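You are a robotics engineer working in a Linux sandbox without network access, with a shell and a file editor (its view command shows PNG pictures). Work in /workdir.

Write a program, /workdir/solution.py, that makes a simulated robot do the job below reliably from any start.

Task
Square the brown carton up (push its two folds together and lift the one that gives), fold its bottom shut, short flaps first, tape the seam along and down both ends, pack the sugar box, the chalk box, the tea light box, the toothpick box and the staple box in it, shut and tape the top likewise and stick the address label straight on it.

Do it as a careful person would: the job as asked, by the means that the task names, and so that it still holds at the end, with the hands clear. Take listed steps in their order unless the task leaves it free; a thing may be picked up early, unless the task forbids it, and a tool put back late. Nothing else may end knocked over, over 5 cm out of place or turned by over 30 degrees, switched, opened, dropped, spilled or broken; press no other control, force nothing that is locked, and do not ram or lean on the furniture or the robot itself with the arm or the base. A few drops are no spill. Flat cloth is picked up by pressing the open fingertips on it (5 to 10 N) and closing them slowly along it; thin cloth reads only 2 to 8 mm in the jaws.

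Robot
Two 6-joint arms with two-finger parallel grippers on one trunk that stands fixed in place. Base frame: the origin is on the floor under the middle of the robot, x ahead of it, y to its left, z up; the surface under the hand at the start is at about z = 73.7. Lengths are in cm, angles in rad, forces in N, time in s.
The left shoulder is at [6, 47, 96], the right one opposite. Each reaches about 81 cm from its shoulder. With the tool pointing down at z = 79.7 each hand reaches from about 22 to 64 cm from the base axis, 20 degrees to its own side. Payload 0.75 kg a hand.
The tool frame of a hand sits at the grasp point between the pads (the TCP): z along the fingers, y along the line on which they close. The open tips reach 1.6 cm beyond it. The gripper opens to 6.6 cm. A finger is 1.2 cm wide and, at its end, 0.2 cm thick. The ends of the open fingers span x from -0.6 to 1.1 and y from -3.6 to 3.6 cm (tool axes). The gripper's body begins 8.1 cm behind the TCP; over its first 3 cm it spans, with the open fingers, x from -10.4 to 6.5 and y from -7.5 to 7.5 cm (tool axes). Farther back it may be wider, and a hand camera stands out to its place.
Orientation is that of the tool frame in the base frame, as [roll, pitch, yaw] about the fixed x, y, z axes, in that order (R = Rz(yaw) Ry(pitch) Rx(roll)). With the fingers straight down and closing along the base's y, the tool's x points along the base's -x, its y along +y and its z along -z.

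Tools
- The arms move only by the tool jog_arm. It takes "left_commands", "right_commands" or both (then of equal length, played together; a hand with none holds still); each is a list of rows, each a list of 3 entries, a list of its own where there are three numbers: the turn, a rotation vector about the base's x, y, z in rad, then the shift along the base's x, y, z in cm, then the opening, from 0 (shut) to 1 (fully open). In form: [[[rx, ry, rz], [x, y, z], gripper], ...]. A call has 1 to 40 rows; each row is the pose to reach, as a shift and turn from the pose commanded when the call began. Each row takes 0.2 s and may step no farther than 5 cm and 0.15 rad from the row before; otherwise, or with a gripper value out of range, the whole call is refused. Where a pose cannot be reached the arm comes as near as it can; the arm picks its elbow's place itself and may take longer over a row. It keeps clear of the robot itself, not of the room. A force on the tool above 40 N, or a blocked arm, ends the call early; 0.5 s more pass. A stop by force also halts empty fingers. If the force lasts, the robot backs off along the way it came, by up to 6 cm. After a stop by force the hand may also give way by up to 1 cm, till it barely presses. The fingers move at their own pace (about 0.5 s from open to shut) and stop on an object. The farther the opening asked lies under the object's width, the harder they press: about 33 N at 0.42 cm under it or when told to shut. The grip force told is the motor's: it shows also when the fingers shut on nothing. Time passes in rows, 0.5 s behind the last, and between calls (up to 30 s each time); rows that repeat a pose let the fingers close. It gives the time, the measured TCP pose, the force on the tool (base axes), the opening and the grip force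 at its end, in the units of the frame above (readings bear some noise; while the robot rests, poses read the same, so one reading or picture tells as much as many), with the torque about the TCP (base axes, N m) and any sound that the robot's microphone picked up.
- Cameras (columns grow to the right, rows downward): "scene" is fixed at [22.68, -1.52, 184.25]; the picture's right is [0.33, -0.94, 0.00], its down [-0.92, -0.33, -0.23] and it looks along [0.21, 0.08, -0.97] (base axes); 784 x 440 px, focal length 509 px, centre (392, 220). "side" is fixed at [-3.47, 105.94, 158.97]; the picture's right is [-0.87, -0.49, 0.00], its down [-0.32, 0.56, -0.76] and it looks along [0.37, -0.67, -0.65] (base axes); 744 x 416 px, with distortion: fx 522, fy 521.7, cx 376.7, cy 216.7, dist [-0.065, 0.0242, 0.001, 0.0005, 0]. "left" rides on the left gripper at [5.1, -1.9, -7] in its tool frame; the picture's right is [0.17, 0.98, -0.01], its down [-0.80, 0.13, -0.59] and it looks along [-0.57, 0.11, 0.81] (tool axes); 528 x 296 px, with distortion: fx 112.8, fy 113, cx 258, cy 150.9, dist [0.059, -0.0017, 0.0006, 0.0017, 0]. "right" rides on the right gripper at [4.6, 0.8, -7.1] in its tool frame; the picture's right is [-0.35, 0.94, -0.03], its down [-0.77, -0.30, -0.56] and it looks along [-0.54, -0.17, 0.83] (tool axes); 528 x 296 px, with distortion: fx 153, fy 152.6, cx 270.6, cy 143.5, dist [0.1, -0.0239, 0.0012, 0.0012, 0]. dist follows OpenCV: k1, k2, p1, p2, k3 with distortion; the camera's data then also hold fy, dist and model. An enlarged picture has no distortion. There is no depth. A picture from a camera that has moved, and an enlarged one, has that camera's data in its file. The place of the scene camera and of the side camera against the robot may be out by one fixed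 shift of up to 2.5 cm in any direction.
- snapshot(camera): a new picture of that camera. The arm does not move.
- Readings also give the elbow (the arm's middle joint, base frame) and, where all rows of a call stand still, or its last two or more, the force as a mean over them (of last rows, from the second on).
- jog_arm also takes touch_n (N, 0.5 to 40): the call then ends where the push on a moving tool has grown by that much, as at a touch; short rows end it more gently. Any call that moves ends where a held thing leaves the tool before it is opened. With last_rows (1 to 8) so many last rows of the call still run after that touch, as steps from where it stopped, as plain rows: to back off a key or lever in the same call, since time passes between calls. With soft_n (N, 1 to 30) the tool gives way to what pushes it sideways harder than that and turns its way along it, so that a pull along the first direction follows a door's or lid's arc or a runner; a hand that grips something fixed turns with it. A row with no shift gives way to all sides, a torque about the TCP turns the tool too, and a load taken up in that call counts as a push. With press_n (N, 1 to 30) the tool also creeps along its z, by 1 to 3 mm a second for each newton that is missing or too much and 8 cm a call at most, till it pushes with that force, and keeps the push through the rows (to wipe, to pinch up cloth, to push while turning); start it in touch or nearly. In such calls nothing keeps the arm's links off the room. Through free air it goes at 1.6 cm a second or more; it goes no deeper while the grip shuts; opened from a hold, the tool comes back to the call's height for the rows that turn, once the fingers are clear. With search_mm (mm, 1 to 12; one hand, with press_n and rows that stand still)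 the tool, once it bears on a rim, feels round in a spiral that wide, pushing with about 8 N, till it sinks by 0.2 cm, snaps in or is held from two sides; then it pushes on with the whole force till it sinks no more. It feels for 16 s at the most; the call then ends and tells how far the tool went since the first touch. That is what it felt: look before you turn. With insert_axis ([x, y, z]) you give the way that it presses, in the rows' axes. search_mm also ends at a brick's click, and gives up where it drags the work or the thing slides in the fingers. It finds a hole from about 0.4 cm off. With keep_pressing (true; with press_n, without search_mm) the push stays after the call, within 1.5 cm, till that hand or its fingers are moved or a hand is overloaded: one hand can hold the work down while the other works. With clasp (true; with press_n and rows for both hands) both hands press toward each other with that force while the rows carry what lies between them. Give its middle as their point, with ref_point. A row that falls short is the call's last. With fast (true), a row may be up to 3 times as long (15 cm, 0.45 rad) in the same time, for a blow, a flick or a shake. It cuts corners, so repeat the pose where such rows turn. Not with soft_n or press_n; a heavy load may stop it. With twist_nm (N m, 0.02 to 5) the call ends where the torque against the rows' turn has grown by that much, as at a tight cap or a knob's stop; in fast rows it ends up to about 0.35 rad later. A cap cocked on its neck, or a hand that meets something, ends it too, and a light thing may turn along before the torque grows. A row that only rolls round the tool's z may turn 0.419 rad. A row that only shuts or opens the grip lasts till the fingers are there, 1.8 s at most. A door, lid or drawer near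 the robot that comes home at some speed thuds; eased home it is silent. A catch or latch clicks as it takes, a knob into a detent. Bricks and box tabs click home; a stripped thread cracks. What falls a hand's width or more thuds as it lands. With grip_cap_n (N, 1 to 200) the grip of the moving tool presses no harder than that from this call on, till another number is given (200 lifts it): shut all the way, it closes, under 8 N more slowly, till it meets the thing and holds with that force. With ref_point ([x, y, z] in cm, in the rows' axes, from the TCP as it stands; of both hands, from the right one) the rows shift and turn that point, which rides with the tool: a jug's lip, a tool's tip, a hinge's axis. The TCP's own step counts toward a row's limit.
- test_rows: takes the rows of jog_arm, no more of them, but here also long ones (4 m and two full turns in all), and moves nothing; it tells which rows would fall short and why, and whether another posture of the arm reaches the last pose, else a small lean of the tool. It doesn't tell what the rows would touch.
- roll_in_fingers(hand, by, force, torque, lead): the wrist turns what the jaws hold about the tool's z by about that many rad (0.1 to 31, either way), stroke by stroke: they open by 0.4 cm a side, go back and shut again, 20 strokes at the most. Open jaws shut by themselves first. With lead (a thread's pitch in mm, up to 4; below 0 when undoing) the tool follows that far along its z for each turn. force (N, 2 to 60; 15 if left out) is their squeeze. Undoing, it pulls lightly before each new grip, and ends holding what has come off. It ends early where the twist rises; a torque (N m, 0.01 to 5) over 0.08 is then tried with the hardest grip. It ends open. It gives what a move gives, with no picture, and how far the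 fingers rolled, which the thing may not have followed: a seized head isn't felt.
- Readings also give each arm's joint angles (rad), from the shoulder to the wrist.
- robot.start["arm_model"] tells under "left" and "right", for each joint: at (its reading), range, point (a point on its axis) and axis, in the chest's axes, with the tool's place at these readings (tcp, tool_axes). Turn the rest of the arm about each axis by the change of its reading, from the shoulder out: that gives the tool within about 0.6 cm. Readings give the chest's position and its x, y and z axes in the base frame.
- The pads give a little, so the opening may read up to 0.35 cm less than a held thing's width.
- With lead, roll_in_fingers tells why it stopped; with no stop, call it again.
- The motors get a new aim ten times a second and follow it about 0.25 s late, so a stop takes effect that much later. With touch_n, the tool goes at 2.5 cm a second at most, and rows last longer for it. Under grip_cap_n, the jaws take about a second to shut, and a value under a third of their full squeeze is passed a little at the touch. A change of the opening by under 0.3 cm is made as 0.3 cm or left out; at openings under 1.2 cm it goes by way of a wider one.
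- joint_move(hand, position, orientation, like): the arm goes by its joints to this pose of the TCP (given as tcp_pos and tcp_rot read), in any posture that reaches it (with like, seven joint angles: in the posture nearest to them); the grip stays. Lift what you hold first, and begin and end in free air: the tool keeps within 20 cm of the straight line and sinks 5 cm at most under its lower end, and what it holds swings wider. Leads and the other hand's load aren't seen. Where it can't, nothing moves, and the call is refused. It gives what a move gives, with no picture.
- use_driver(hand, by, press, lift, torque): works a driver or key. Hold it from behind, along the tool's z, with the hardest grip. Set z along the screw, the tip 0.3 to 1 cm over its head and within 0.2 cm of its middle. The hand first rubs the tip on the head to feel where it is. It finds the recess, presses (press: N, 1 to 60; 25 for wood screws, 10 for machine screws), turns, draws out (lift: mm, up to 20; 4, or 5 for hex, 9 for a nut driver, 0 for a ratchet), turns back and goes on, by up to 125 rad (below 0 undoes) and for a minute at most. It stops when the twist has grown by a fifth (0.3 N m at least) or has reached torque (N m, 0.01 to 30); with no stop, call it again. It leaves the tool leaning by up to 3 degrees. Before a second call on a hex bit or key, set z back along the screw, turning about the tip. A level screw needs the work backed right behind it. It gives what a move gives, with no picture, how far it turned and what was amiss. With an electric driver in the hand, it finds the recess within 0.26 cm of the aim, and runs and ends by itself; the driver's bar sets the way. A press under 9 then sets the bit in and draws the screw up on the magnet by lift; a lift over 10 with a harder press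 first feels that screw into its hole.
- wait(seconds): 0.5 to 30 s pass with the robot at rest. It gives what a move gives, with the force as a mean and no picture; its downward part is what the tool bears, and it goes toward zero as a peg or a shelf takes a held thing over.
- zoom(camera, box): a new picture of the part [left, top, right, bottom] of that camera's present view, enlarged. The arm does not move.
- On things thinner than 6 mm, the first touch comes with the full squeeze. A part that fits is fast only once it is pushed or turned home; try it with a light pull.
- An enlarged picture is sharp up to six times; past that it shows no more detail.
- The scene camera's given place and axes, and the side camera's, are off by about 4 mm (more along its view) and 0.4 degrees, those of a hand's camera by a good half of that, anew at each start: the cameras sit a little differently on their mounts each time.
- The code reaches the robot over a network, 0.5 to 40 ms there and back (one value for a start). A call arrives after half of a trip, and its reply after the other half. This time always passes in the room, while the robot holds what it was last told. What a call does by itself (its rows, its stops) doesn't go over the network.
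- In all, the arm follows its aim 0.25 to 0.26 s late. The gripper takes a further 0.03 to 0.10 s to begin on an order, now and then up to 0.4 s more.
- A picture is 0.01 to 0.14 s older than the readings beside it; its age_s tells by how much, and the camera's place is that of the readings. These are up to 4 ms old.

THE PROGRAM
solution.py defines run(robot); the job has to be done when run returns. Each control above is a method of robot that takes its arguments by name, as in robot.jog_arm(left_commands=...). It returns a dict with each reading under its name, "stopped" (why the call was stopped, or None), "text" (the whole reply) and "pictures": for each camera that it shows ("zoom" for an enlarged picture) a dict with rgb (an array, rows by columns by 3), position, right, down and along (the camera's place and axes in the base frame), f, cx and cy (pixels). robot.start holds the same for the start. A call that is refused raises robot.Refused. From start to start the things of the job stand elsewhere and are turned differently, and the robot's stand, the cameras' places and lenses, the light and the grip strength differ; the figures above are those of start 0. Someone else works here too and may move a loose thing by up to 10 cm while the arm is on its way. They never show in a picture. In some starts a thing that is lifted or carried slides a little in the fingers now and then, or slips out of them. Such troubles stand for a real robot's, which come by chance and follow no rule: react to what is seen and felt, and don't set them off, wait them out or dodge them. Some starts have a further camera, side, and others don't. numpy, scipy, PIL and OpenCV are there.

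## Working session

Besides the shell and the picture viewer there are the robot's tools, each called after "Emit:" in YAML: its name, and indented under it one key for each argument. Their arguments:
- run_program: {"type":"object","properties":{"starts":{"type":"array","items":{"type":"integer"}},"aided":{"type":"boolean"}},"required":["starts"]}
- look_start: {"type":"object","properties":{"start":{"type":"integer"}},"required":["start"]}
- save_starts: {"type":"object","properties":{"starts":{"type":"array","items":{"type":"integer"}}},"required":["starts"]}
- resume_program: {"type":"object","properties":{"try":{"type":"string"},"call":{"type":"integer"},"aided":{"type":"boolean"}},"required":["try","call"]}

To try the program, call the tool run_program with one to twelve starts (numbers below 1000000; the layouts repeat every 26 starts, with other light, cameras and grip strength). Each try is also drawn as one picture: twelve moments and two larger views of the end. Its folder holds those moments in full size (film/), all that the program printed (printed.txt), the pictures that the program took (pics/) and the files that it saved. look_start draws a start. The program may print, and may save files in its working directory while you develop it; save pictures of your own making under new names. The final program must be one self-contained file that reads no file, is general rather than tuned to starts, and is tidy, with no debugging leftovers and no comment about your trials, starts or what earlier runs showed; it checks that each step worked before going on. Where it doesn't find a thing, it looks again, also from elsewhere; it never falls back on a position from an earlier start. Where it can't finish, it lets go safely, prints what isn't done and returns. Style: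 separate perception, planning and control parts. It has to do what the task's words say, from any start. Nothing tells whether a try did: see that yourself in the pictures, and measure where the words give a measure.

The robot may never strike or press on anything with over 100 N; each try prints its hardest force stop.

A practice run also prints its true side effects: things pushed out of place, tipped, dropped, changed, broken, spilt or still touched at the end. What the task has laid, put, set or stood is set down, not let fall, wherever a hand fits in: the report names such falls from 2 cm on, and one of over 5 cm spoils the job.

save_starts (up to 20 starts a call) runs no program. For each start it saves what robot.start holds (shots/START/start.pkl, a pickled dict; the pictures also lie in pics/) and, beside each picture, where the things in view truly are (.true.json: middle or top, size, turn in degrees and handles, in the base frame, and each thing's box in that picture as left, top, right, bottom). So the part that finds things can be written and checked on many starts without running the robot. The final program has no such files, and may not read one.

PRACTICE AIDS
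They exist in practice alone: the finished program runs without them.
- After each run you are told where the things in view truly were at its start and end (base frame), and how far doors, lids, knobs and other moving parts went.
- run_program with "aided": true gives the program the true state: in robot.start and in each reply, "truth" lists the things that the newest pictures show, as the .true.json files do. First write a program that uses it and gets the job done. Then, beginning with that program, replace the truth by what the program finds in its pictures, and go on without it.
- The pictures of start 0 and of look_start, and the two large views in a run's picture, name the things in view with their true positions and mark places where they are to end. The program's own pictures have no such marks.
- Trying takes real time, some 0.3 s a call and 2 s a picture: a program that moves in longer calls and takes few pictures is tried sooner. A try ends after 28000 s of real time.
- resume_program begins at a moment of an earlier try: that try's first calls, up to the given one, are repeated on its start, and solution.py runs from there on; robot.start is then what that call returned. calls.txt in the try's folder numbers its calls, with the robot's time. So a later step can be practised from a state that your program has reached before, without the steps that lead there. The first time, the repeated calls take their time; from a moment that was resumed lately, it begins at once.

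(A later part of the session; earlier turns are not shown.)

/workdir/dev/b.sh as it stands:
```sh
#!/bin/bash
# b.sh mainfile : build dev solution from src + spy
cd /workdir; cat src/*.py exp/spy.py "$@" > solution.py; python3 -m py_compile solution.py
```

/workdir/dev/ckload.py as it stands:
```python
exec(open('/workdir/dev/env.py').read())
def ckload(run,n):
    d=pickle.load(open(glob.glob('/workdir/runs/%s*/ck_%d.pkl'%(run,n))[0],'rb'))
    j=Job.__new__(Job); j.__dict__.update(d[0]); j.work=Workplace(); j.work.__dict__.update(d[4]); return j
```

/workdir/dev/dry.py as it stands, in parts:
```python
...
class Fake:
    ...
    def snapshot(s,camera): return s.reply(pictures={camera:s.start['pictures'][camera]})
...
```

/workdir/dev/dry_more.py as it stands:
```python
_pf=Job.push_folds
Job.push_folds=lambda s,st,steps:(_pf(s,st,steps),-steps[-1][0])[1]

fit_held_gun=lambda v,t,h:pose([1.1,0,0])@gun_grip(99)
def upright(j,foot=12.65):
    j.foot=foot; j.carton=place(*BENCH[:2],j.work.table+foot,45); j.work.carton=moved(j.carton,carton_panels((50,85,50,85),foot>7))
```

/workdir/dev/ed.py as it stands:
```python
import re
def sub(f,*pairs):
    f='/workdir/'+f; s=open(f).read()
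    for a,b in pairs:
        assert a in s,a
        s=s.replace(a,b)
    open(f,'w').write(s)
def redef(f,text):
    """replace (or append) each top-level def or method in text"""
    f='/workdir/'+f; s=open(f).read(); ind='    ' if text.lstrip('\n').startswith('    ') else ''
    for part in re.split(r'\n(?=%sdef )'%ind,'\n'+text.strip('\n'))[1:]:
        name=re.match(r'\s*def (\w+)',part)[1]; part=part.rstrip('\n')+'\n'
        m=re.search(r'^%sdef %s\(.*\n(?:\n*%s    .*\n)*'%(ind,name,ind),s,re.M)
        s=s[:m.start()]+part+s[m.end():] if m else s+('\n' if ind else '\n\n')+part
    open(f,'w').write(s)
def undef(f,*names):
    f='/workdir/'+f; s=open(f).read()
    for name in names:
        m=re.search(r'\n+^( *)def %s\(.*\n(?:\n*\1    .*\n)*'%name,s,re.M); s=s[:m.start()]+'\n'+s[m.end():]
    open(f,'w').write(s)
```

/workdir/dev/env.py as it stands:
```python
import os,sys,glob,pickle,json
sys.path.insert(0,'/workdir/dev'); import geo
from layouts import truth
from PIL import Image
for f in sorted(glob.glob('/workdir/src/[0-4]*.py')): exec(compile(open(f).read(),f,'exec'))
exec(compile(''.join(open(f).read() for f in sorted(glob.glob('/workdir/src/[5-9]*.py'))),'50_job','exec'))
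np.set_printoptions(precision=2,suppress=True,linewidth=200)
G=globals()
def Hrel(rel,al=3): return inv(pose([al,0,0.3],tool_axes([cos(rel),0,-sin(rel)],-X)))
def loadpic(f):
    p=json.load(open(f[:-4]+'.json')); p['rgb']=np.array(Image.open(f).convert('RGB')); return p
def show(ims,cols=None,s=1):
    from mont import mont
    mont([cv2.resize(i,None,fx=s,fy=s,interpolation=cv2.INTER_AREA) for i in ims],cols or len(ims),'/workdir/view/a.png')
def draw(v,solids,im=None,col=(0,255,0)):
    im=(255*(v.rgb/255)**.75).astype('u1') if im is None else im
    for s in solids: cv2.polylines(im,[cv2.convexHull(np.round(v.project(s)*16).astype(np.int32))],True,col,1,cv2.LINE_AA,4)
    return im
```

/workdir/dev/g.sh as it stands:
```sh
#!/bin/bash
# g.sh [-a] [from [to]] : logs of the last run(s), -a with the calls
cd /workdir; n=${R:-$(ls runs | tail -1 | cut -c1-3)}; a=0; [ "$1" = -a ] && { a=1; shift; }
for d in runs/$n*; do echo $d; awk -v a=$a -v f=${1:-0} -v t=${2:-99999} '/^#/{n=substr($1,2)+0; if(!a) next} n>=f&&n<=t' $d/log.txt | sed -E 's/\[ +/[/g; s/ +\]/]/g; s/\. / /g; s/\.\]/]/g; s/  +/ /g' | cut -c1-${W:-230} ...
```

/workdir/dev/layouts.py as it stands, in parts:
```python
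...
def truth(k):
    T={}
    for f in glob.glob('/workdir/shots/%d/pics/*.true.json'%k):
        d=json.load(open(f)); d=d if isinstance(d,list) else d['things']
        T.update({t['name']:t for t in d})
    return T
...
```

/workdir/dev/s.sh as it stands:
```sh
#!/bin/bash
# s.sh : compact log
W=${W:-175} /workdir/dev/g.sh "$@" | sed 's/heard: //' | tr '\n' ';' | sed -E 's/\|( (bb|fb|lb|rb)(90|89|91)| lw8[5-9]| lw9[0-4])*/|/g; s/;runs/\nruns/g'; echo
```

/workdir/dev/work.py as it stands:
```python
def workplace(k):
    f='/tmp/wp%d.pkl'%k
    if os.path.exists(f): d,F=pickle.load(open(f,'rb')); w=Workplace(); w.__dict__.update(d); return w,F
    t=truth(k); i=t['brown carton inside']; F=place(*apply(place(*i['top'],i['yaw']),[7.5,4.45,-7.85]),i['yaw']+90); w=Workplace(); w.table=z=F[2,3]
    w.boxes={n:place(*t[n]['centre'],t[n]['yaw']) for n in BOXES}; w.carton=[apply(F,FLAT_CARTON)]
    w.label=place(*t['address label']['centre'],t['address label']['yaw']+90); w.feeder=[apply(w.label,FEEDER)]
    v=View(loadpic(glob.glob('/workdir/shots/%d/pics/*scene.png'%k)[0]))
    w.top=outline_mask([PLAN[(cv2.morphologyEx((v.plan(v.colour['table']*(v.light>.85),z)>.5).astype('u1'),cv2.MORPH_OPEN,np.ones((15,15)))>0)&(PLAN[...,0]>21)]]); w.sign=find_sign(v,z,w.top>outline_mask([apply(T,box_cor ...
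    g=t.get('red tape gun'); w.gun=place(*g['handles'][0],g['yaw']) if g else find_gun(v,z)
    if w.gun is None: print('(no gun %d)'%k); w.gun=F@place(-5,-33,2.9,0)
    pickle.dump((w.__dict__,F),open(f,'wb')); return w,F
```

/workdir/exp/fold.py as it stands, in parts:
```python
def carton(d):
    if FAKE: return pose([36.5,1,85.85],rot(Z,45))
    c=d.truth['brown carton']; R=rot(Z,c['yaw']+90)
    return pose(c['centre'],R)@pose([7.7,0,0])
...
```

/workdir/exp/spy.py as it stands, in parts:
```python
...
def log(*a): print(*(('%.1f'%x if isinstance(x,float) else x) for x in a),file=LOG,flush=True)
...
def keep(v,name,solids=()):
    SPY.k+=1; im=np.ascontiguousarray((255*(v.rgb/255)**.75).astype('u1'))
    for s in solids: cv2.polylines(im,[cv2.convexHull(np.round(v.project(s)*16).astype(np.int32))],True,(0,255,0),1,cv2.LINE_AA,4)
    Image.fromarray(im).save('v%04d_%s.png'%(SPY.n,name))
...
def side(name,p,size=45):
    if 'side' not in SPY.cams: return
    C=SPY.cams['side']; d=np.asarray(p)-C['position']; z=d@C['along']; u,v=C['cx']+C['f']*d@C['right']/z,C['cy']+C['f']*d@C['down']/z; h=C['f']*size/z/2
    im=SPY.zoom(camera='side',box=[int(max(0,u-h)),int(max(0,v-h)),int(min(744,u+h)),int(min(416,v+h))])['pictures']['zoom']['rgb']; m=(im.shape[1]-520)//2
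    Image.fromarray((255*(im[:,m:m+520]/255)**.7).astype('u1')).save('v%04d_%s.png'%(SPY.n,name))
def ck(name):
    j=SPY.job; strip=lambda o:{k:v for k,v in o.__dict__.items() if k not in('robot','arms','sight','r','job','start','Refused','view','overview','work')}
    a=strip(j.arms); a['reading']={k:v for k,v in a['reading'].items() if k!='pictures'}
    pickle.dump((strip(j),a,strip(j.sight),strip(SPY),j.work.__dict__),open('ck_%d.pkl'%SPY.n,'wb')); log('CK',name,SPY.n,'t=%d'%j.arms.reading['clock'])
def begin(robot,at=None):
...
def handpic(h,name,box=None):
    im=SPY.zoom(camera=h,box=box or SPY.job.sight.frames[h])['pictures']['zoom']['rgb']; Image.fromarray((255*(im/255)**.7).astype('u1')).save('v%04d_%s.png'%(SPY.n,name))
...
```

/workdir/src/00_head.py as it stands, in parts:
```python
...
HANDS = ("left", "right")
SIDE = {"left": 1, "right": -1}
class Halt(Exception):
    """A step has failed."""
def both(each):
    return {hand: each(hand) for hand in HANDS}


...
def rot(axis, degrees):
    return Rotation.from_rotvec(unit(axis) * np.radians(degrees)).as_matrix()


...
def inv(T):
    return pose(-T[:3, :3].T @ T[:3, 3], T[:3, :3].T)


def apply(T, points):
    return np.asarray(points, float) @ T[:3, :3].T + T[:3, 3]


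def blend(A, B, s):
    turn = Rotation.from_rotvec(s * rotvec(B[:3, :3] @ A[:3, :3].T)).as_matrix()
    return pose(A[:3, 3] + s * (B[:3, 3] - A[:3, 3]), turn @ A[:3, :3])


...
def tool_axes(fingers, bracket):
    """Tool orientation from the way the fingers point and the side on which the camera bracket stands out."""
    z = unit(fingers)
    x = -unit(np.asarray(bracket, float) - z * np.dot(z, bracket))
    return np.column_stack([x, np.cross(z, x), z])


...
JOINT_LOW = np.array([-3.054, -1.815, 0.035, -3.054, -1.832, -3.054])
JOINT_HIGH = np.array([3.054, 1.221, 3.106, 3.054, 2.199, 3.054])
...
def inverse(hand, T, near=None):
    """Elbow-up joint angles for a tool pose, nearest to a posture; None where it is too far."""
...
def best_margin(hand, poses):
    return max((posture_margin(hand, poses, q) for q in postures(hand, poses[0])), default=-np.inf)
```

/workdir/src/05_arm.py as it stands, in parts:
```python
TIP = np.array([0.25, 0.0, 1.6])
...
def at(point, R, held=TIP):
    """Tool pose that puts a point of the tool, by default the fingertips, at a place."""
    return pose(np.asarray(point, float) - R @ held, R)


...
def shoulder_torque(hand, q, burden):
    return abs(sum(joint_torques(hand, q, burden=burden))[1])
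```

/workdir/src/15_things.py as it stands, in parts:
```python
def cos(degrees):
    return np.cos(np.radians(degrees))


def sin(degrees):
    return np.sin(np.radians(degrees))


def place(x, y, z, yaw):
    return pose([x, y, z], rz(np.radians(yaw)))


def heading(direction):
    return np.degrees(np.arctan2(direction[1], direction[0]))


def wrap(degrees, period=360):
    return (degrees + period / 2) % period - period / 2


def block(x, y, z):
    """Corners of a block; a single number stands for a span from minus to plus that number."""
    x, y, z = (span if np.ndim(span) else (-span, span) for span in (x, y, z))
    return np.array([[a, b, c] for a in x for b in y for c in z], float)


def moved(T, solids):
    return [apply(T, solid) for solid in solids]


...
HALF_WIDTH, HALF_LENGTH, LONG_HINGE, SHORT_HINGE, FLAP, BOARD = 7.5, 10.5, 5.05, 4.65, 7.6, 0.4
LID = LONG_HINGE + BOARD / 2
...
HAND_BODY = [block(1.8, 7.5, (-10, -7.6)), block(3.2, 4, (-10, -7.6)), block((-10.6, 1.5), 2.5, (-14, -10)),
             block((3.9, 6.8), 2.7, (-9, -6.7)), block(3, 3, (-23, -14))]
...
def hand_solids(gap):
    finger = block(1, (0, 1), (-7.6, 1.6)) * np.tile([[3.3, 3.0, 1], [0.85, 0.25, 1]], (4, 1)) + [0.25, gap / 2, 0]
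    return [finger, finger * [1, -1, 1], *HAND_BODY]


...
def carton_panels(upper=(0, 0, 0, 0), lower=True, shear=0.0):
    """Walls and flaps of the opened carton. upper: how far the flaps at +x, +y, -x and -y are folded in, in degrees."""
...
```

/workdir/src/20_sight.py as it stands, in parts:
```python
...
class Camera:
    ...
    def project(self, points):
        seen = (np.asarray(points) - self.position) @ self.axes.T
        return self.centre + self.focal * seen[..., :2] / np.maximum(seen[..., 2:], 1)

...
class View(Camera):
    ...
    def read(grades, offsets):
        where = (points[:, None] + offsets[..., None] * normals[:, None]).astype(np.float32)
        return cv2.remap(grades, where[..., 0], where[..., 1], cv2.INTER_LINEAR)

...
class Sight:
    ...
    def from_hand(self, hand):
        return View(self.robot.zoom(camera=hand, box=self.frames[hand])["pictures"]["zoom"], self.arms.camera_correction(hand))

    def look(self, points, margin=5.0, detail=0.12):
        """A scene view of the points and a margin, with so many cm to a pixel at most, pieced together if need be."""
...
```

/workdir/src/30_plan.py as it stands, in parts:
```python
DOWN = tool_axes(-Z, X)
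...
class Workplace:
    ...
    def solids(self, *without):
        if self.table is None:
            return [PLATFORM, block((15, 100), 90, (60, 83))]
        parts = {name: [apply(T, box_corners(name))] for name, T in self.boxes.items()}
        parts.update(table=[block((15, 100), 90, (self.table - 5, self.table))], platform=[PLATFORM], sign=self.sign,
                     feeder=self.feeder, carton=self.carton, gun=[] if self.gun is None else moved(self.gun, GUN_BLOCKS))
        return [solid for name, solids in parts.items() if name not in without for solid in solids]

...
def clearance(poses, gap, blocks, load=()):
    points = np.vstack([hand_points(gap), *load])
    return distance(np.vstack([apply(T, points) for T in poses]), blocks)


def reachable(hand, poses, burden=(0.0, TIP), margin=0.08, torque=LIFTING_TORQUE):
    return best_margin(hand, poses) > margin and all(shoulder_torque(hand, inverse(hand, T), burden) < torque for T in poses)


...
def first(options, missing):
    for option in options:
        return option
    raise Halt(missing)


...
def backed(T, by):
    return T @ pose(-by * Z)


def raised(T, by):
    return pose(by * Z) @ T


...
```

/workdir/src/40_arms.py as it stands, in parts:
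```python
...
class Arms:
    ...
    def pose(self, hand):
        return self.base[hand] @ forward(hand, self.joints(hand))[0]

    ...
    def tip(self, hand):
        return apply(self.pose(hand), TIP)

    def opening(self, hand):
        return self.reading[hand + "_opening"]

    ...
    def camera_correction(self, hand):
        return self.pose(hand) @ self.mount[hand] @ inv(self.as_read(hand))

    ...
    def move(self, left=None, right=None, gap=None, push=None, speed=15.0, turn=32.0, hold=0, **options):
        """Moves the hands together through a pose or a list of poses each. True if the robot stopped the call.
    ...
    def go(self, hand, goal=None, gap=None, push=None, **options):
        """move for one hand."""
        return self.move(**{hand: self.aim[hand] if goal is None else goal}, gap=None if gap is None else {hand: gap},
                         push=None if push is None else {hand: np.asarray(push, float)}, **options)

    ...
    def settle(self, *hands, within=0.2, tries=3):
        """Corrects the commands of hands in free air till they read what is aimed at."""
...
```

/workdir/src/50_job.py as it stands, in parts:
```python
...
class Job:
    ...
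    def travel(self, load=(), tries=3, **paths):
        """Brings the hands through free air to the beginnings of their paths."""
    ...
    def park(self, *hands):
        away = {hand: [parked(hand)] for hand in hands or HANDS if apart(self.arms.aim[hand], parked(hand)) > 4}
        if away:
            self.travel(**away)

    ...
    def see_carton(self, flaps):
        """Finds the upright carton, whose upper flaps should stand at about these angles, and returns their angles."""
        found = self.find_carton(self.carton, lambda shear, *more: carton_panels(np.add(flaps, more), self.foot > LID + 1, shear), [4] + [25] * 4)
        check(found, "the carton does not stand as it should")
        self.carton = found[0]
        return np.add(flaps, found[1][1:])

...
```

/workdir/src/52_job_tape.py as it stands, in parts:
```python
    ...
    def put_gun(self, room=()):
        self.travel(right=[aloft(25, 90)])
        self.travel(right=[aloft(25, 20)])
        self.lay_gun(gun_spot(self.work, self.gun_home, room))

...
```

View /workdir/view/a.png

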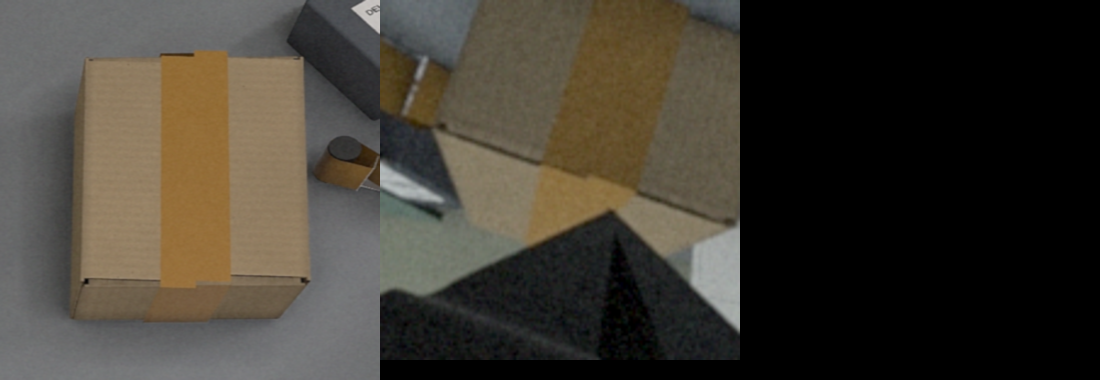

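```bash
cd /workdir; cat > /tmp/t.py <<'E'
exec(open('/workdir/dev/ckload.py').read()); exec(open('/workdir/dev/work.py').read())
t=truth(0); print([t[n] for n in t if 'label' in n])
print(*['%d:%d,%d,%d'%(k,*w.label[:2,3].round(),heading(w.label[:3,0])) for k in range(26) for w in [workplace(k)[0]]])
print(JOINT_LOW,JOINT_HIGH)
E
python3 /tmp/t.py; sed -n '/^def find_label/,/^def largest/p' src/20_sight.py; cat > exp/m3.py <<'E'
def main(robot):
    j=begin(robot,('097',580)); A=j.arms
    def shot(T,p,size,n):
        j.travel(right=[T]); v=j.sight.from_hand('right'); pic=SPY.snapshot(camera='right')['pictures']['right']; C=Camera(pic,A.camera_correction('right')); u,w=C.project(np.array([p]))[0]; h=size*pic['f']/np.linalg.norm(p-C.position)
        handpic('right',n,[int(max(0,u-h*1.5)),int(max(0,w-h)),int(u+h*1.5),int(w+h)])
    L=j.work.label; A.gap['right']=6.6
    shot(j.carton@at([-4,-19,6],tool_axes([0.5,0.55,-1],Y)),apply(j.carton,[0,-11,0]),9,'a')
    shot(L@at([-8,12,3],tool_axes([0.3,-1,-.7],Z)),apply(L,[-2,0,-1]),7,'b')
    j.park(); keep(j.sight.look(j.work.feeder,4,0.04),'c')
E
dev/b.sh exp/m3.py
```

```text
[{'name': 'address label', 'centre': [51.0, -40.3, 81.2], 'size': [7.6, 11.4, 0.0], 'yaw': -72.0, 'tilt': 0, 'foot_top_z': [81.2, 81.3]}]
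0:51,-40,18 1:39,-39,-8 2:43,-47,-3 3:59,-37,12 4:30,-43,-36 5:38,-52,-26 6:43,-47,-14 7:34,-44,0 8:35,-41,11 9:44,-49,3 10:48,-38,12 11:53,-44,-11 12:52,-41,8 13:43,-44,-2 14:36,-42,-47 15:47,-46,0 16:55,-40,-20 17:53,-50,-18 18:41,-36,-14 19:50,-34,4 20:53,-47,-10 21:36,-63,-33 22:41,-37,4 23:55,-43,49 24:41,-46,-37 25:55,-39,9
[-3.05 -1.81  0.04 -3.05 -1.83 -3.05] [3.05 1.22 3.11 3.05 2.2  3.05]
def find_label(view, table):
    white, dark = (view.plan(view.colour[kind], table + LABEL_HEIGHT) for kind in ("white", "dark"))
    beside = [block((-2, 7), (4.3 * s, 5.8 * s), 0) for s in (1, -1)] + [block((6.2, 7.3), 5, 0)]
    match, x, y, yaw = search([(white, [LABEL]), (dark, beside)], range(-84, 90, 6))
    return fit_label(view, place(x, y, table + LABEL_HEIGHT, yaw)) if match > 0.55 else None


def fit_label(view, guess):
    grades = 2 * view.colour["white"] - 0.7
    return guess @ place(*np.insert(climb(lambda x, y, yaw: view.total(grades, [apply(guess @ place(x, y, 0, yaw), LABEL)]),
                                          [0, 0, 0], [0.6, 0.6, 4]), 2, 0))


def largest_patch(mask):
```

Emit:
resume_program:
  try: "097_start18"
  call: 580
  aided: true

```text
start 18: the program ran to its end; ended at 1212 s after 12 calls; force stops 0; side effects: none; picture: runs/098_start18/film.png
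truly, at the start (base frame, cm): brown carton middle [46.1, 15.1, 74.1], turned -104.0 degrees; sugar box middle [58.1, 31.8, 75.7], turned 43.0 degrees; brown carton inside top [41.8, 16.2, 81.8], turned -104.0 degrees; chalk box middle [65.6, 15.1, 75.0], turned 61.0 degrees; tea light box middle [50.9, 48.5, 75.6], turned -110.0 degrees; toothpick box middle [45.1, 36.9, 75.6], turned 15.0 degrees; staple box middle [64.5, 41.4, 75.2], turned -37.0 degrees; address label middle [41.4, -36.5, 81.4], turned -104.0 degrees; brown carton back bottom flap middle [33.9, 2.7, 75.0], turned to 0.0 degrees (shut 90.0, open 0.0); brown carton back wall middle [42.5, 0.5, 75.0], turned to 178.0 degrees (shut 90.0, open 0.0); red tape gun middle [38.6, -18.1, 76.8], turned 13.0 degrees; brown carton front bottom flap middle [37.5, 17.2, 74.1], turned to 0.0 degrees (shut 90.0, open 0.0); brown carton back top flap middle [51.1, -1.6, 75.0], turned to 0.0 degrees (shut 90.0, open 0.0); brown carton left bottom flap middle [38.6, 20.1, 74.7], turned to 0.0 degrees (shut 90.0, open 0.0); brown carton left wall middle [46.9, 18.0, 74.7], turned to 2.0 degrees (shut 90.0, open 0.0); brown carton front top flap middle [54.8, 12.9, 74.1], turned to 0.0 degrees (shut 90.0, open 0.0)
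truly, at the end (base frame, cm): brown carton middle [52.5, -7.9, 79.2], turned -52.0 degrees; address label middle [41.4, -36.5, 81.4], turned -104.0 degrees
truly, parts that move: brown carton back bottom flap turns from 90 (shut) to 0 (open) degrees: 0 at the start, 0 to 90 on the way, 90 at the end; brown carton back wall turns from 90 (shut) to 0 (open) degrees: 178 at the start, 92.6 to 178 on the way, 92.6 at the end; brown carton front bottom flap turns from 90 (shut) to 0 (open) degrees: 0 at the start, 0 to 0 on the way, 0 at the end; brown carton back top flap turns from 90 (shut) to 0 (open) degrees: 0 at the start, 0 to 90.3 on the way, 90.2 at the end; brown carton left bottom flap turns from 90 (shut) to 0 (open) degrees: 0 at the start, 0 to 0 on the way, 0 at the end; brown carton left wall turns from 90 (shut) to 0 (open) degrees: 2 at the start, 2 to 87.4 on the way, 87.4 at the end; brown carton front top flap turns from 90 (shut) to 0 (open) degrees: 0 at the start, 0 to 90.3 on the way, 90.3 at the end; brown carton left top flap turns from 90 (shut) to 0 (open) degrees: 88.8 at the start, 88.8 to 90 on the way, 90 at the end
```

```bash
cd /workdir && dev/s.sh; cat > dev/w.py <<'E'
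import sys,glob
from PIL import Image,ImageDraw
a=dict(x.split('=') for x in sys.argv[1:] if '=' in x); H=int(a.get('h',300)); W=int(a.get('w',1200))
d=sorted(glob.glob('/workdir/runs/%s*'%a.get('r','')))[-1]
fs=[f for p in sys.argv[1:] if '=' not in p for f in sorted(glob.glob(d+'/'+p))]; x=y=0; o=Image.new('RGB',(W,3000)); mx=0
for f in fs:
    m=Image.open(f).convert('RGB'); m=m.resize((m.width*H//m.height,H),Image.LANCZOS); ImageDraw.Draw(m).text((2,2),f.split('/')[-1][:-4],fill='yellow')
    if x+m.width>W: x=0; y+=H
    o.paste(m,(x,y)); x+=m.width; mx=max(mx,x)
o.crop((0,0,mx,y+H)).save('/workdir/view/a.png')
E
python3 dev/w.py w=1400 'v*_[abc].png'
```

```text
runs/098_start18;
```

View /workdir/view/a.png

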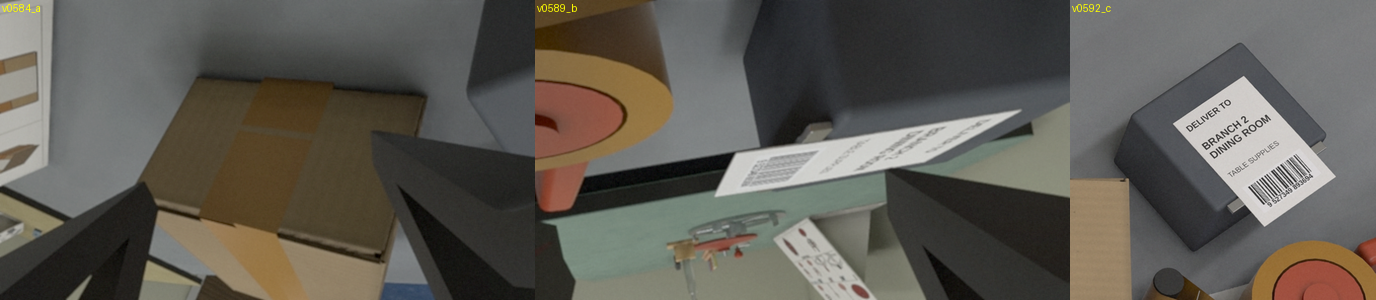

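```bash
cd /workdir; cat > /tmp/t.py <<'E'
exec(open('/workdir/dev/ckload.py').read()); exec(open('/workdir/dev/work.py').read())
def label_grip(az,pitch,flip):
    p=np.array([-3.9,-2.0*np.sign(az)*(abs(az)>30),0])
    return at(p,rot(Z,az)@tool_axes([cos(pitch),0,-sin(pitch)],flip*Y))
for k in range(26):
    w,F=workplace(k); w.boxes={}; w.gun=None; w.carton=[]; o=[]
    for az in (-90,-60,-30,0,30,60,90):
        r='--'
        for pitch in range(8,70,4):
            ok=[f for f in (1,-1) for T in [w.label@label_grip(az,pitch,f)] for p in [[backed(T,4),T,raised(T,6)]] if reachable('right',p) and clearance(p,2,w.solids('feeder','table'))>1]
            if ok: r='%d%s'%(pitch,''.join('+-'[f<0] for f in ok)); break
        o.append(r)
    print(k,*o,end=' | ')
E
python3 /tmp/t.py; python3 - <<'E'
from PIL import Image; import glob
f=sorted(glob.glob('/workdir/runs/098*/film/*'))[-1]; im=Image.open(f); print(im.size); im.crop((130,0,410,210)).resize((700,525),Image.LANCZOS).save('/workdir/view/a.png')
E
```

```text
0 8+- 8+- 8+- 8+- 8+- 8+- 12+- | 1 8+- 8+ 20+ 36+- 36+- 16- 8+- | 2 8+- 8+- 16+- 16+ 16+- 8+- 8+- | 3 16- 8+- 8+- 8+- 8+- 8+- 20+ | 4 8+- 8+ 40+- 56+- 56+- 60+- 56+- | 5 8+- 8+- 16+ 36+ 40+- 36- 8- | 6 8+- 8+- 12+ 16+- 16+- 8- 8+- | 7 8+- 32+- 56+- -- 56+- 32+- 8+- | 8 8+ 40+- 52+- -- 44+- 8- 8+- | 9 8+- 8+- 16+- 16+- 16+- 8+- 8+- | 10 8+- 8+- 12+- 12- 8+- 8+- 8+- | 11 20+- 8+- 8+- 8+- 8+- 8+- 8+- | 12 8+- 8+- 8+- 8+- 8+- 8+- 8+- | 13 8+- 8+- 16+ 16+- 16- 8+- 8+- | 14 24+- 8+- 8+ 24+ 44+- -- 40+- | 15 8+- 8+- 12+- 16+- 12+- 8+- 8+- | 16 44+- 12+- 8+- 8+- 8+- 8+- 8+- | 17 20+- 8+- 8+- 8+- 8+- 8+- 8+- | 18 16+- 8+- 16+ 20+- 20+- 16- 8+- | 19 12+- 8+- 8+- 12+- 8+- 8+- 8+- | 20 12+- 8+- 8+- 8+- 8+- 8+- 8+- | 21 8+- 8+- 16+ 36+ 44+- 28+- 8+- | 22 8+- 8+ 20+- 20+- 16-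 8+- 8+- | 23 8+- 8+- 8+- 8+- 8+- 32+ 56+- | 24 20- 8+- 8+- 16+ 16+- 20+- 8- | 25 8+- 8+- 8+- 8+- 8+- 8+- 8+- | (640, 400)
```

View /workdir/view/a.png

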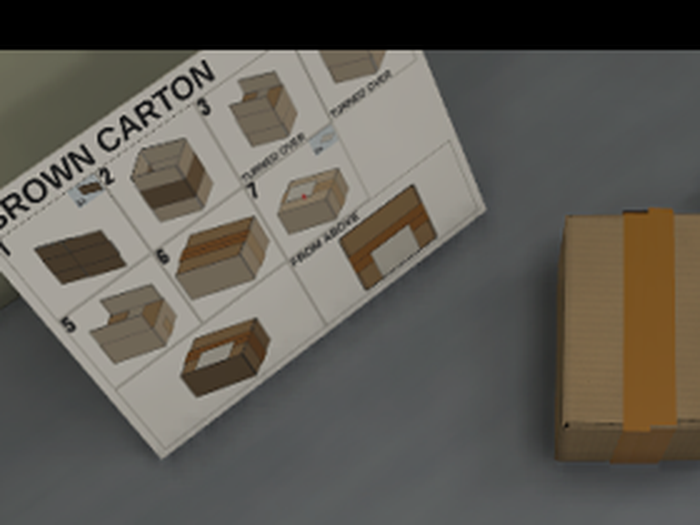

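```bash
cd /workdir && python3 - <<'E'
exec(open('dev/ed.py').read())
redef('src/30_plan.py','''
def pivoting(hand, ground, x, z, out, pitch=14, lean=30):
    """A shut hand with its fingertips at an end wall of the carton, which stands over a place on the table."""
    s = SIDE[hand]
    return ground @ at([x, s * (HALF_LENGTH + BOARD + 0.2 + out), z], rot(Y, -pitch) @ rot(X, -s * lean) @ DOWN)
def sliding(work, hand, carton, goal):
    """A hand's path down to its end wall, in eight steps along with the carton to the goal, and up again."""
    def path(pitch, lean):
        steps = [(0, 10, 5), (0, -1, 2.5), *((share, -1, -0.4) for share in np.linspace(0, 1, 9)), (1, -1, 2.5), (1, 10, 5)]
        return [pivoting(hand, blend(carton, goal, share), 0, z, out, pitch, lean) for share, z, out in steps]

    paths = (path(pitch, lean) for lean, pitch in product((38, 28, 18), (10, 0, 20, 30, -15, 40, 50)))
    return first((path for path in paths if reachable(hand, path) and clearance(path, 0.0, work.solids("carton")) > 1
                  and clearance(path[:2], 0.0, work.carton) > 1), f"the {hand} hand cannot get at the carton's end")
''')
open('src/33_plan_label.py','w').write('''

LABEL_BENCH, LABEL_PLACE = (39.0, 6.0, 40.0), place(-3.1, 0, LID, 90)


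def label_grip(bearing, pitch, bracket):
    """The right hand, in the label's frame, holding the left corner of its free end."""
    return at([-4.3, 2.0, 0], rot(Z, bearing) @ tool_axes([cos(pitch), 0, -sin(pitch)], bracket * Y))


def peeling(label, grip):
    """The right hand's path to the label and off the feeder with it."""
    return [raised(backed(label @ grip, 4), 9), backed(label @ grip, 4), label @ grip, label @ pose([-1, 0, 4]) @ grip, raised(label @ grip, 16)]


def label_hold(work, carton):
    """The grip with which the label can be both taken and laid on the carton."""
    blocks = work.solids("gun", "carton") + [apply(carton, block(8, 11, LID))]
    for pitch, bearing, bracket in product((10, 15, 20), (-60, -75, -90, -45), (1, -1)):
        grip = label_grip(bearing, pitch, bracket)
        taking, laying = peeling(work.label, grip), [raised(backed(carton @ LABEL_PLACE @ grip, back), 2) for back in (0, 4)]
        if reachable("right", taking) and reachable("right", laying) and clearance(taking[:2] + laying, 0.0, blocks) > 1 \\
                and clearance(taking, 0.0, blocks) > 0:
            return grip
    raise Halt("the label is out of reach")
''')
open('src/56_job_label.py','w').write('''
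    def slide_carton(self, x, y, yaw):
        """Takes the carton between the fingertips and slides it to a place."""
        arms, goal = self.arms, place(x, y, self.carton[2, 3], yaw)
        paths = both(lambda hand: sliding(self.work, hand, self.carton, goal))
        arms.gap.update(both(lambda _: 0.0))
        self.travel(**paths)
        arms.move(**both(lambda hand: paths[hand][1]))
        for steps in ((2,), (3, 4, 5, 6), (7, 8, 9, 10)):
            along = blend(self.carton, goal, (np.mean(steps) - 2) / 8)[:3, 1]
            arms.move(**both(lambda hand: [paths[hand][step] for step in steps]), push=both(lambda hand: -4.5 * SIDE[hand] * along), speed=4)
        arms.move(**both(lambda hand: paths[hand][-2]), push=both(lambda _: 0 * Z), speed=4)
        arms.move(**both(lambda hand: paths[hand][-1]))
        self.carton = goal
''')
E
cat > /tmp/t.py <<'E'
exec(open('/workdir/dev/ckload.py').read()); exec(open('/workdir/dev/work.py').read())
_l=label_grip
def label_grip(*a):
    global last; last=a; return _l(*a)
for k in range(26):
    w,F=workplace(k); w.boxes={}; w.gun=None; C=place(*LABEL_BENCH[:2],w.table+5.45,LABEL_BENCH[2]); C0=place(48.7,-12.2,w.table+5.45,42); w.carton=moved(C0,carton_panels((90,)*4,False))
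    try:
        [sliding(w,h,C0,C) for h in HANDS]
        g=label_hold(w,C); a,b=raised(w.label@g,16),raised(C@LABEL_PLACE@g,10); m=pose((a+b)[:3,3]/2,(place(0,0,0,(heading(w.label[:3,0])+130)/2)@g)[:3,:3])
        print(k,*last,'%.2f'%best_margin('right',[blend(a,m,s) for s in np.linspace(0,1,9)]+[blend(m,b,s) for s in np.linspace(0,1,9)]),end=' | ')
    except Halt as e: print(k,e)
E
python3 /tmp/t.py
```

```text
0 -60 10 1 0.47 | 1 -60 10 1 -0.01 | 2 -60 10 1 0.22 | 3 -60 10 1 0.42 | 4 -60 10 1 -0.23 | 5 -60 10 1 0.03 | 6 -60 10 1 0.08 | 7 -75 10 1 -0.01 | 8 -90 10 1 0.30 | 9 -60 10 1 0.35 | 10 -60 10 1 0.31 | 11 -60 10 1 0.14 | 12 -60 10 1 0.34 | 13 -60 10 1 0.18 | 14 -45 10 1 -0.22 | 15 -60 10 1 0.28 | 16 -60 10 1 -0.09 | 17 -60 10 1 0.13 | 18 -60 10 1 -0.10 | 19 -60 10 1 0.16 | 20 -60 10 1 0.20 | 21 -60 10 1 0.17 | 22 -75 10 1 -0.04 | 23 -60 10 1 0.56 | 24 -60 10 1 -0.21 | 25 -60 10 1 0.37 | 
```

```bash
cd /workdir && cat >> exp/spy.py <<'E'
def lab(name,size=30):
    j=SPY.job; side(name,j.arms.tip('right'),size); t=SPY.fresh.get('address label')
    if t is None: j.sight.look(j.work.carton); t=SPY.fresh.get('address label')
    if t: log(name,'#%d'%SPY.n,'tool',apply(inv(j.arms.pose('right')),t['centre']),'C',apply(inv(j.carton),t['centre']),'yaw %.0f tilt %d'%(wrap(t['yaw']-heading(j.carton[:3,0])),t['tilt']),t['foot_top_z'],t['size'],'o',j.arms.opening('right'))
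    else: log(name,'unseen')
E
cat > exp/m3.py <<'E'
def main(robot):
    j=begin(robot,('097',571)); A=j.arms; w=j.work
    goal=place(*LABEL_BENCH[:2],j.carton[2,3],LABEL_BENCH[2]); grip=label_hold(w,goal); P=peeling(w.label,grip)
    j.put_gun([apply(blend(j.carton,goal,s),block(9,13,LID)) for s in (0.3,.6,1)]+moved(P[1],HAND_BODY)+moved(P[2],HAND_BODY)); j.park(); j.see_carton((90,)*4)
    j.slide_carton(*LABEL_BENCH); j.park(); j.see_carton((90,)*4); ck('slid')
    A.gap['right']=3.0; j.travel(right=P); A.go('right',P[1],speed=8); A.settle('right'); A.go('right',P[2],speed=4); lab('a')
    A.go('right',gap=0,hold=4); lab('b'); ck('pinched')
    A.go('right',P[3],speed=3); lab('c'); A.go('right',P[4],speed=6); lab('d')
    T=j.carton@LABEL_PLACE@grip; j.travel(right=[raised(T,10),T]); lab('e'); ck('over')
E
dev/b.sh exp/m3.py
```

```text
(no output)
```

Emit:
resume_program:
  try: "097_start18"
  call: 571
  aided: true

```text
start 18: the program ran to its end; ended at 1188 s after 9 calls; force stops 0; side effects: none; picture: runs/099_start18/film.png
truly, at the start (base frame, cm): brown carton middle [46.1, 15.1, 74.1], turned -104.0 degrees; sugar box middle [58.1, 31.8, 75.7], turned 43.0 degrees; brown carton inside top [41.8, 16.2, 81.8], turned -104.0 degrees; chalk box middle [65.6, 15.1, 75.0], turned 61.0 degrees; tea light box middle [50.9, 48.5, 75.6], turned -110.0 degrees; toothpick box middle [45.1, 36.9, 75.6], turned 15.0 degrees; staple box middle [64.5, 41.4, 75.2], turned -37.0 degrees; address label middle [41.4, -36.5, 81.4], turned -104.0 degrees; brown carton back bottom flap middle [33.9, 2.7, 75.0], turned to 0.0 degrees (shut 90.0, open 0.0); brown carton back wall middle [42.5, 0.5, 75.0], turned to 178.0 degrees (shut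 90.0, open 0.0); red tape gun middle [38.6, -18.1, 76.8], turned 13.0 degrees; brown carton front bottom flap middle [37.5, 17.2, 74.1], turned to 0.0 degrees (shut 90.0, open 0.0); brown carton back top flap middle [51.1, -1.6, 75.0], turned to 0.0 degrees (shut 90.0, open 0.0); brown carton left bottom flap middle [38.6, 20.1, 74.7], turned to 0.0 degrees (shut 90.0, open 0.0); brown carton left wall middle [46.9, 18.0, 74.7], turned to 2.0 degrees (shut 90.0, open 0.0); brown carton front top flap middle [54.8, 12.9, 74.1], turned to 0.0 degrees (shut 90.0, open 0.0)
truly, at the end (base frame, cm): brown carton middle [52.5, -7.9, 79.2], turned -52.0 degrees; address label middle [41.4, -36.5, 81.4], turned -104.0 degrees
truly, parts that move: brown carton back bottom flap turns from 90 (shut) to 0 (open) degrees: 0 at the start, 0 to 0 on the way, 0 at the end; brown carton back wall turns from 90 (shut) to 0 (open) degrees: 178 at the start, 92.6 to 178 on the way, 92.6 at the end; brown carton front bottom flap turns from 90 (shut) to 0 (open) degrees: 0 at the start, 0 to 0 on the way, 0 at the end; brown carton back top flap turns from 90 (shut) to 0 (open) degrees: 0 at the start, 0 to 90.3 on the way, 90.2 at the end; brown carton left bottom flap turns from 90 (shut) to 0 (open) degrees: 0 at the start, 0 to 0 on the way, 0 at the end; brown carton left wall turns from 90 (shut) to 0 (open) degrees: 2 at the start, 2 to 87.4 on the way, 87.4 at the end; brown carton front top flap turns from 90 (shut) to 0 (open) degrees: 0 at the start, 0 to 90.3 on the way, 90.3 at the end; brown carton left top flap turns from 90 (shut) to 0 (open) degrees: 88.8 at the start, 88.8 to 90 on the way, 90 at the end
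```

```bash
cd /workdir && dev/s.sh; python3 dev/w.py w=1400 h=250 'v*_[abcde].png'
```

```text
runs/099_start18; fit#580 [0.1 -0.3] -0 [3 0 0 0 0] err -0.1 0.3 0 | ;FAIL [('slide_carton', 1881), ('both', 19), ('<lambda>', 1881), ('sliding', 962), ('first', 701)] <run_path>.Halt: the right hand cannot get at the carton's end;Traceback (most recent call last):
    fh = fp.fileno()
         ^^^^^^^^^
AttributeError: '_idat' object has no attribute 'fileno'

During handling of the above exception, another exception occurred:

Traceback (most recent call last):
  File "/workdir/dev/w.py", line 10, in <module>
    o.crop((0,0,mx,y+H)).save('/workdir/view/a.png')
    ~~~~~~~~~~~~~~~~~~~~~~~~~^^^^^^^^^^^^^^^^^^^^^^^
ValueError: cannot write empty image
```

View /workdir/view/a.png

```bash
cd /workdir && cat > /tmp/t.py <<'E'
exec(open('/workdir/dev/ckload.py').read())
j=ckload('097',580); w=j.work; w.gun=None; carton=j.carton; goal=place(39,6,carton[2,3],40); hand='right'
def path(pitch, lean):
    steps = [(0, 10, 5), (0, -1, 2.5), *((share, -1, -0.4) for share in np.linspace(0, 1, 9)), (1, -1, 2.5), (1, 10, 5)]
    return [pivoting(hand, blend(carton, goal, share), 0, z, out, pitch, lean) for share, z, out in steps]
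for lean in (38,28,18):
  print([(p,round(float(best_margin(hand,P)),1),max(round(float(shoulder_torque(hand,q,(0,TIP))),1) if q is not None else 99 for T in P for q in [inverse(hand,T)]),round(float(clearance(P,0.,w.solids('carton'))),1),round(float(clearance(P[:2],0.,w.carton)),1)) for p in (10,20,30,40) for P in [path(p,lean)]])
E
python3 /tmp/t.py
```

```text
[(10, 0.2, 9.8, 1.9, 2.5), (20, 0.3, 9.5, 1.0, 2.5), (30, 0.3, 9.1, 0.1, 2.5), (40, 0.4, 8.9, -0.7, 2.5)]
[(10, 0.2, 9.7, 2.7, 2.5), (20, 0.3, 9.3, 1.3, 2.5), (30, 0.4, 8.9, 0.2, 2.5), (40, 0.4, 8.6, -0.9, 2.1)]
[(10, 0.3, 9.7, 3.2, 2.5), (20, 0.4, 9.2, 1.6, 2.5), (30, 0.4, 8.8, 0.3, 2.0), (40, 0.2, 8.5, -0.6, 1.1)]
```

```bash
cd /workdir && python3 - <<'E'
exec(open('dev/ed.py').read())
redef('src/33_plan_label.py','''
def label_room(work, carton):
    """Where the carton and the right hand will pass till the label is on."""
    goal = place(*LABEL_BENCH[:2], carton[2, 3], LABEL_BENCH[2])
    poses = sliding(work, "right", carton, goal)[1:-1:3] + peeling(work.label, label_hold(work, goal))[1:3]
    return [apply(blend(carton, goal, share), block(9, 12, LID)) for share in (0.3, 0.6, 1)] + [solid for T in poses for solid in moved(T, hand_solids(3))]
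''')
sub('exp/m3.py',("[apply(blend(j.carton,goal,s),block(9,13,LID)) for s in (0.3,.6,1)]+moved(P[1],HAND_BODY)+moved(P[2],HAND_BODY));","label_room(w,j.carton)); log(w.gun[:3,3],heading(w.gun[:3,0]));"))
E
python3 dev/dry2.py 'w=j.work;w.boxes={};w.gun=None;j.foot=5.45;j.carton=place(47.5,-12.5,w.table+5.45,40);w.carton=moved(j.carton,carton_panels((90,)*4,False));j.put_gun(label_room(w,j.carton));print(w.gun[:2,3].round(),end="");j.park();j.slide_carton(*LABEL_BENCH);g=label_hold(w,j.carton);P=peeling(w.label,g);j.park();j.travel(right=P);j.arms.go("right",P[1:]);T=j.carton@LABEL_PLACE@g;j.travel(right=[raised(T,10),T]);j.arms.go("right",raised(T,1))' $(seq 0 25) | sed 's/[0-9]* calls [0-9]*s//' | tr '\n' ';'; dev/b.sh exp/m3.py
```

```text
[ 52. -53.]0  r/hit=0.7;[ 30. -52.]1 ;[ 56. -54.]2 ;[ 31. -49.]3  r/hit=0.7;[ 39. -29.]4 ;[ 47. -44.]5 ;[ 47. -34.]6 ;[ 35. -26.]7  r/hit=0.8;[ 46. -32.]8  r/hit=0.2;[ 42. -34.]9 ;[ 61. -42.]10 ;[ 29. -41.]11 ;[ 59. -52.]12  lay_gun/r/hit=0.7;[ 54. -50.]13 ;[ 46. -34.]14 ;[ 60. -55.]15 ;[ 24. -28.]16 ;[ 59. -34.]17 ;[ 48. -51.]18 ;FAIL [('label_room', 31), ('sliding', 332), ('first', 71)] Halt: the right hand cannot get at the carton's end;19 ;[ 62. -30.]20 ;[ 36. -37.]21 ;[ 56. -33.]22  r/hit=0.7;[ 50. -55.]23 ;[ 56. -40.]24 ;[ 26. -44.]25  r/hit=0.7;
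```

Emit:
resume_program:
  try: "097_start18"
  call: 571
  aided: true

```text
start 18: the program ran to its end; ended at 1248 s after 32 calls; force stops 0; side effects: branch label is still touched; picture: runs/100_start18/film.png
truly, at the start (base frame, cm): brown carton middle [46.1, 15.1, 74.1], turned -104.0 degrees; sugar box middle [58.1, 31.8, 75.7], turned 43.0 degrees; brown carton inside top [41.8, 16.2, 81.8], turned -104.0 degrees; chalk box middle [65.6, 15.1, 75.0], turned 61.0 degrees; tea light box middle [50.9, 48.5, 75.6], turned -110.0 degrees; toothpick box middle [45.1, 36.9, 75.6], turned 15.0 degrees; staple box middle [64.5, 41.4, 75.2], turned -37.0 degrees; address label middle [41.4, -36.5, 81.4], turned -104.0 degrees; brown carton back bottom flap middle [33.9, 2.7, 75.0], turned to 0.0 degrees (shut 90.0, open 0.0); brown carton back wall middle [42.5, 0.5, 75.0], turned to 178.0 degrees (shut 90.0, open 0.0); red tape gun middle [38.6, -18.1, 76.8], turned 13.0 degrees; brown carton front bottom flap middle [37.5, 17.2, 74.1], turned to 0.0 degrees (shut 90.0, open 0.0); brown carton back top flap middle [51.1, -1.6, 75.0], turned to 0.0 degrees (shut 90.0, open 0.0); brown carton left bottom flap middle [38.6, 20.1, 74.7], turned to 0.0 degrees (shut 90.0, open 0.0); brown carton left wall middle [46.9, 18.0, 74.7], turned to 2.0 degrees (shut 90.0, open 0.0); brown carton front top flap middle [54.8, 12.9, 74.1], turned to 0.0 degrees (shut 90.0, open 0.0)
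truly, at the end (base frame, cm): brown carton middle [44.5, 10.8, 79.2], turned -52.0 degrees; brown carton inside top [38.5, 6.1, 74.7], turned -52.0 degrees; tea light box middle [41.6, -0.2, 76.3], turned 37.0 degrees; address label middle [35.9, 2.4, 92.6], turned 41.0 degrees; brown carton back top flap middle [35.8, 3.2, 84.2], turned to 90.2 degrees (shut 90.0, open 0.0); brown carton right top flap middle [42.7, 0.3, 83.8], turned to 90.0 degrees (shut 90.0, open 0.0); brown carton front top flap middle [41.5, 8.4, 84.2], turned to 90.3 degrees (shut 90.0, open 0.0); brown carton back wall middle [32.8, 0.9, 79.2], turned to 92.6 degrees (shut 90.0, open 0.0); brown carton left top flap middle [34.6, 11.3, 83.8], turned to 90.0 degrees (shut 90.0, open 0.0); brown carton right wall middle [45.2, -2.7, 79.2], turned to 87.4 degrees (shut 90.0, open 0.0); brown carton left wall middle [32.1, 14.3, 79.2], turned to 87.4 degrees (shut 90.0, open 0.0); label feeder middle [43.9, -37.1, 77.7], turned -104.0 degrees
truly, parts that move: brown carton back bottom flap turns from 90 (shut) to 0 (open) degrees: 0 at the start, 0 to 0 on the way, 0 at the end; brown carton back wall turns from 90 (shut) to 0 (open) degrees: 178 at the start, 92.6 to 178 on the way, 92.6 at the end; brown carton front bottom flap turns from 90 (shut) to 0 (open) degrees: 0 at the start, 0 to 0 on the way, 0 at the end; brown carton back top flap turns from 90 (shut) to 0 (open) degrees: 0 at the start, 0 to 90.2 on the way, 90.2 at the end; brown carton left bottom flap turns from 90 (shut) to 0 (open) degrees: 0 at the start, 0 to 0 on the way, 0 at the end; brown carton left wall turns from 90 (shut) to 0 (open) degrees: 2 at the start, 2 to 87.4 on the way, 87.4 at the end; brown carton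 front top flap turns from 90 (shut) to 0 (open) degrees: 0 at the start, 0 to 90.3 on the way, 90.3 at the end; brown carton left top flap turns from 90 (shut) to 0 (open) degrees: 90 at the start, 90 to 90 on the way, 90 at the end
```

```bash
cd /workdir && dev/s.sh; python3 dev/w.py w=1400 h=250 'v*_[abcde].png' 2>&1 | tail -1
```

```text
runs/100_start18;[48.3 -51 76.9] 37.6; fit#580 [0.1 -0.3] -0 [3 0 0 0 0] err -0.1 0.3 0 | ; fit#590 [-0.4 0.1] -2 [3 0 0 0 0] err -0.0 0.4 0 | ;CK slid 590 t=1220;a #594 tool [-2.3 -0.4 5.1] C [-23.6 -35.2 1.9] yaw -142 tilt 0 [81.4, 81.5] [7.6, 11.4, 0.0] o 3.0;b #596 tool [-2.3 -0.7 5] C [-23.6 -35.2 2.3] yaw -142 tilt 0 [81.4, 82.2] [7.6, 11.4, 0.0] o 0.0;CK pinched 596 t=1232;c #598 tool [-2 0.9 5.1] C [-24.5 -33.9 4.5] yaw -143 tilt 22 [82.0, 86.0] [7.6, 11.4, 0.0] o 0.0;d #600 tool [-2 0.9 5.2] C [-24 -34.9 16.5] yaw -143 tilt 21 [94.0, 98.0] [7.6, 11.4, 0.0] o 0.0;e #603 tool [-2.5 1.7 4.3] C [-4.3 -1 13.1] yaw 3 tilt 29 [89.9, 95.2] [7.6, 11.4, 0.0] o 0.0;CK over 603 t=1248;
```

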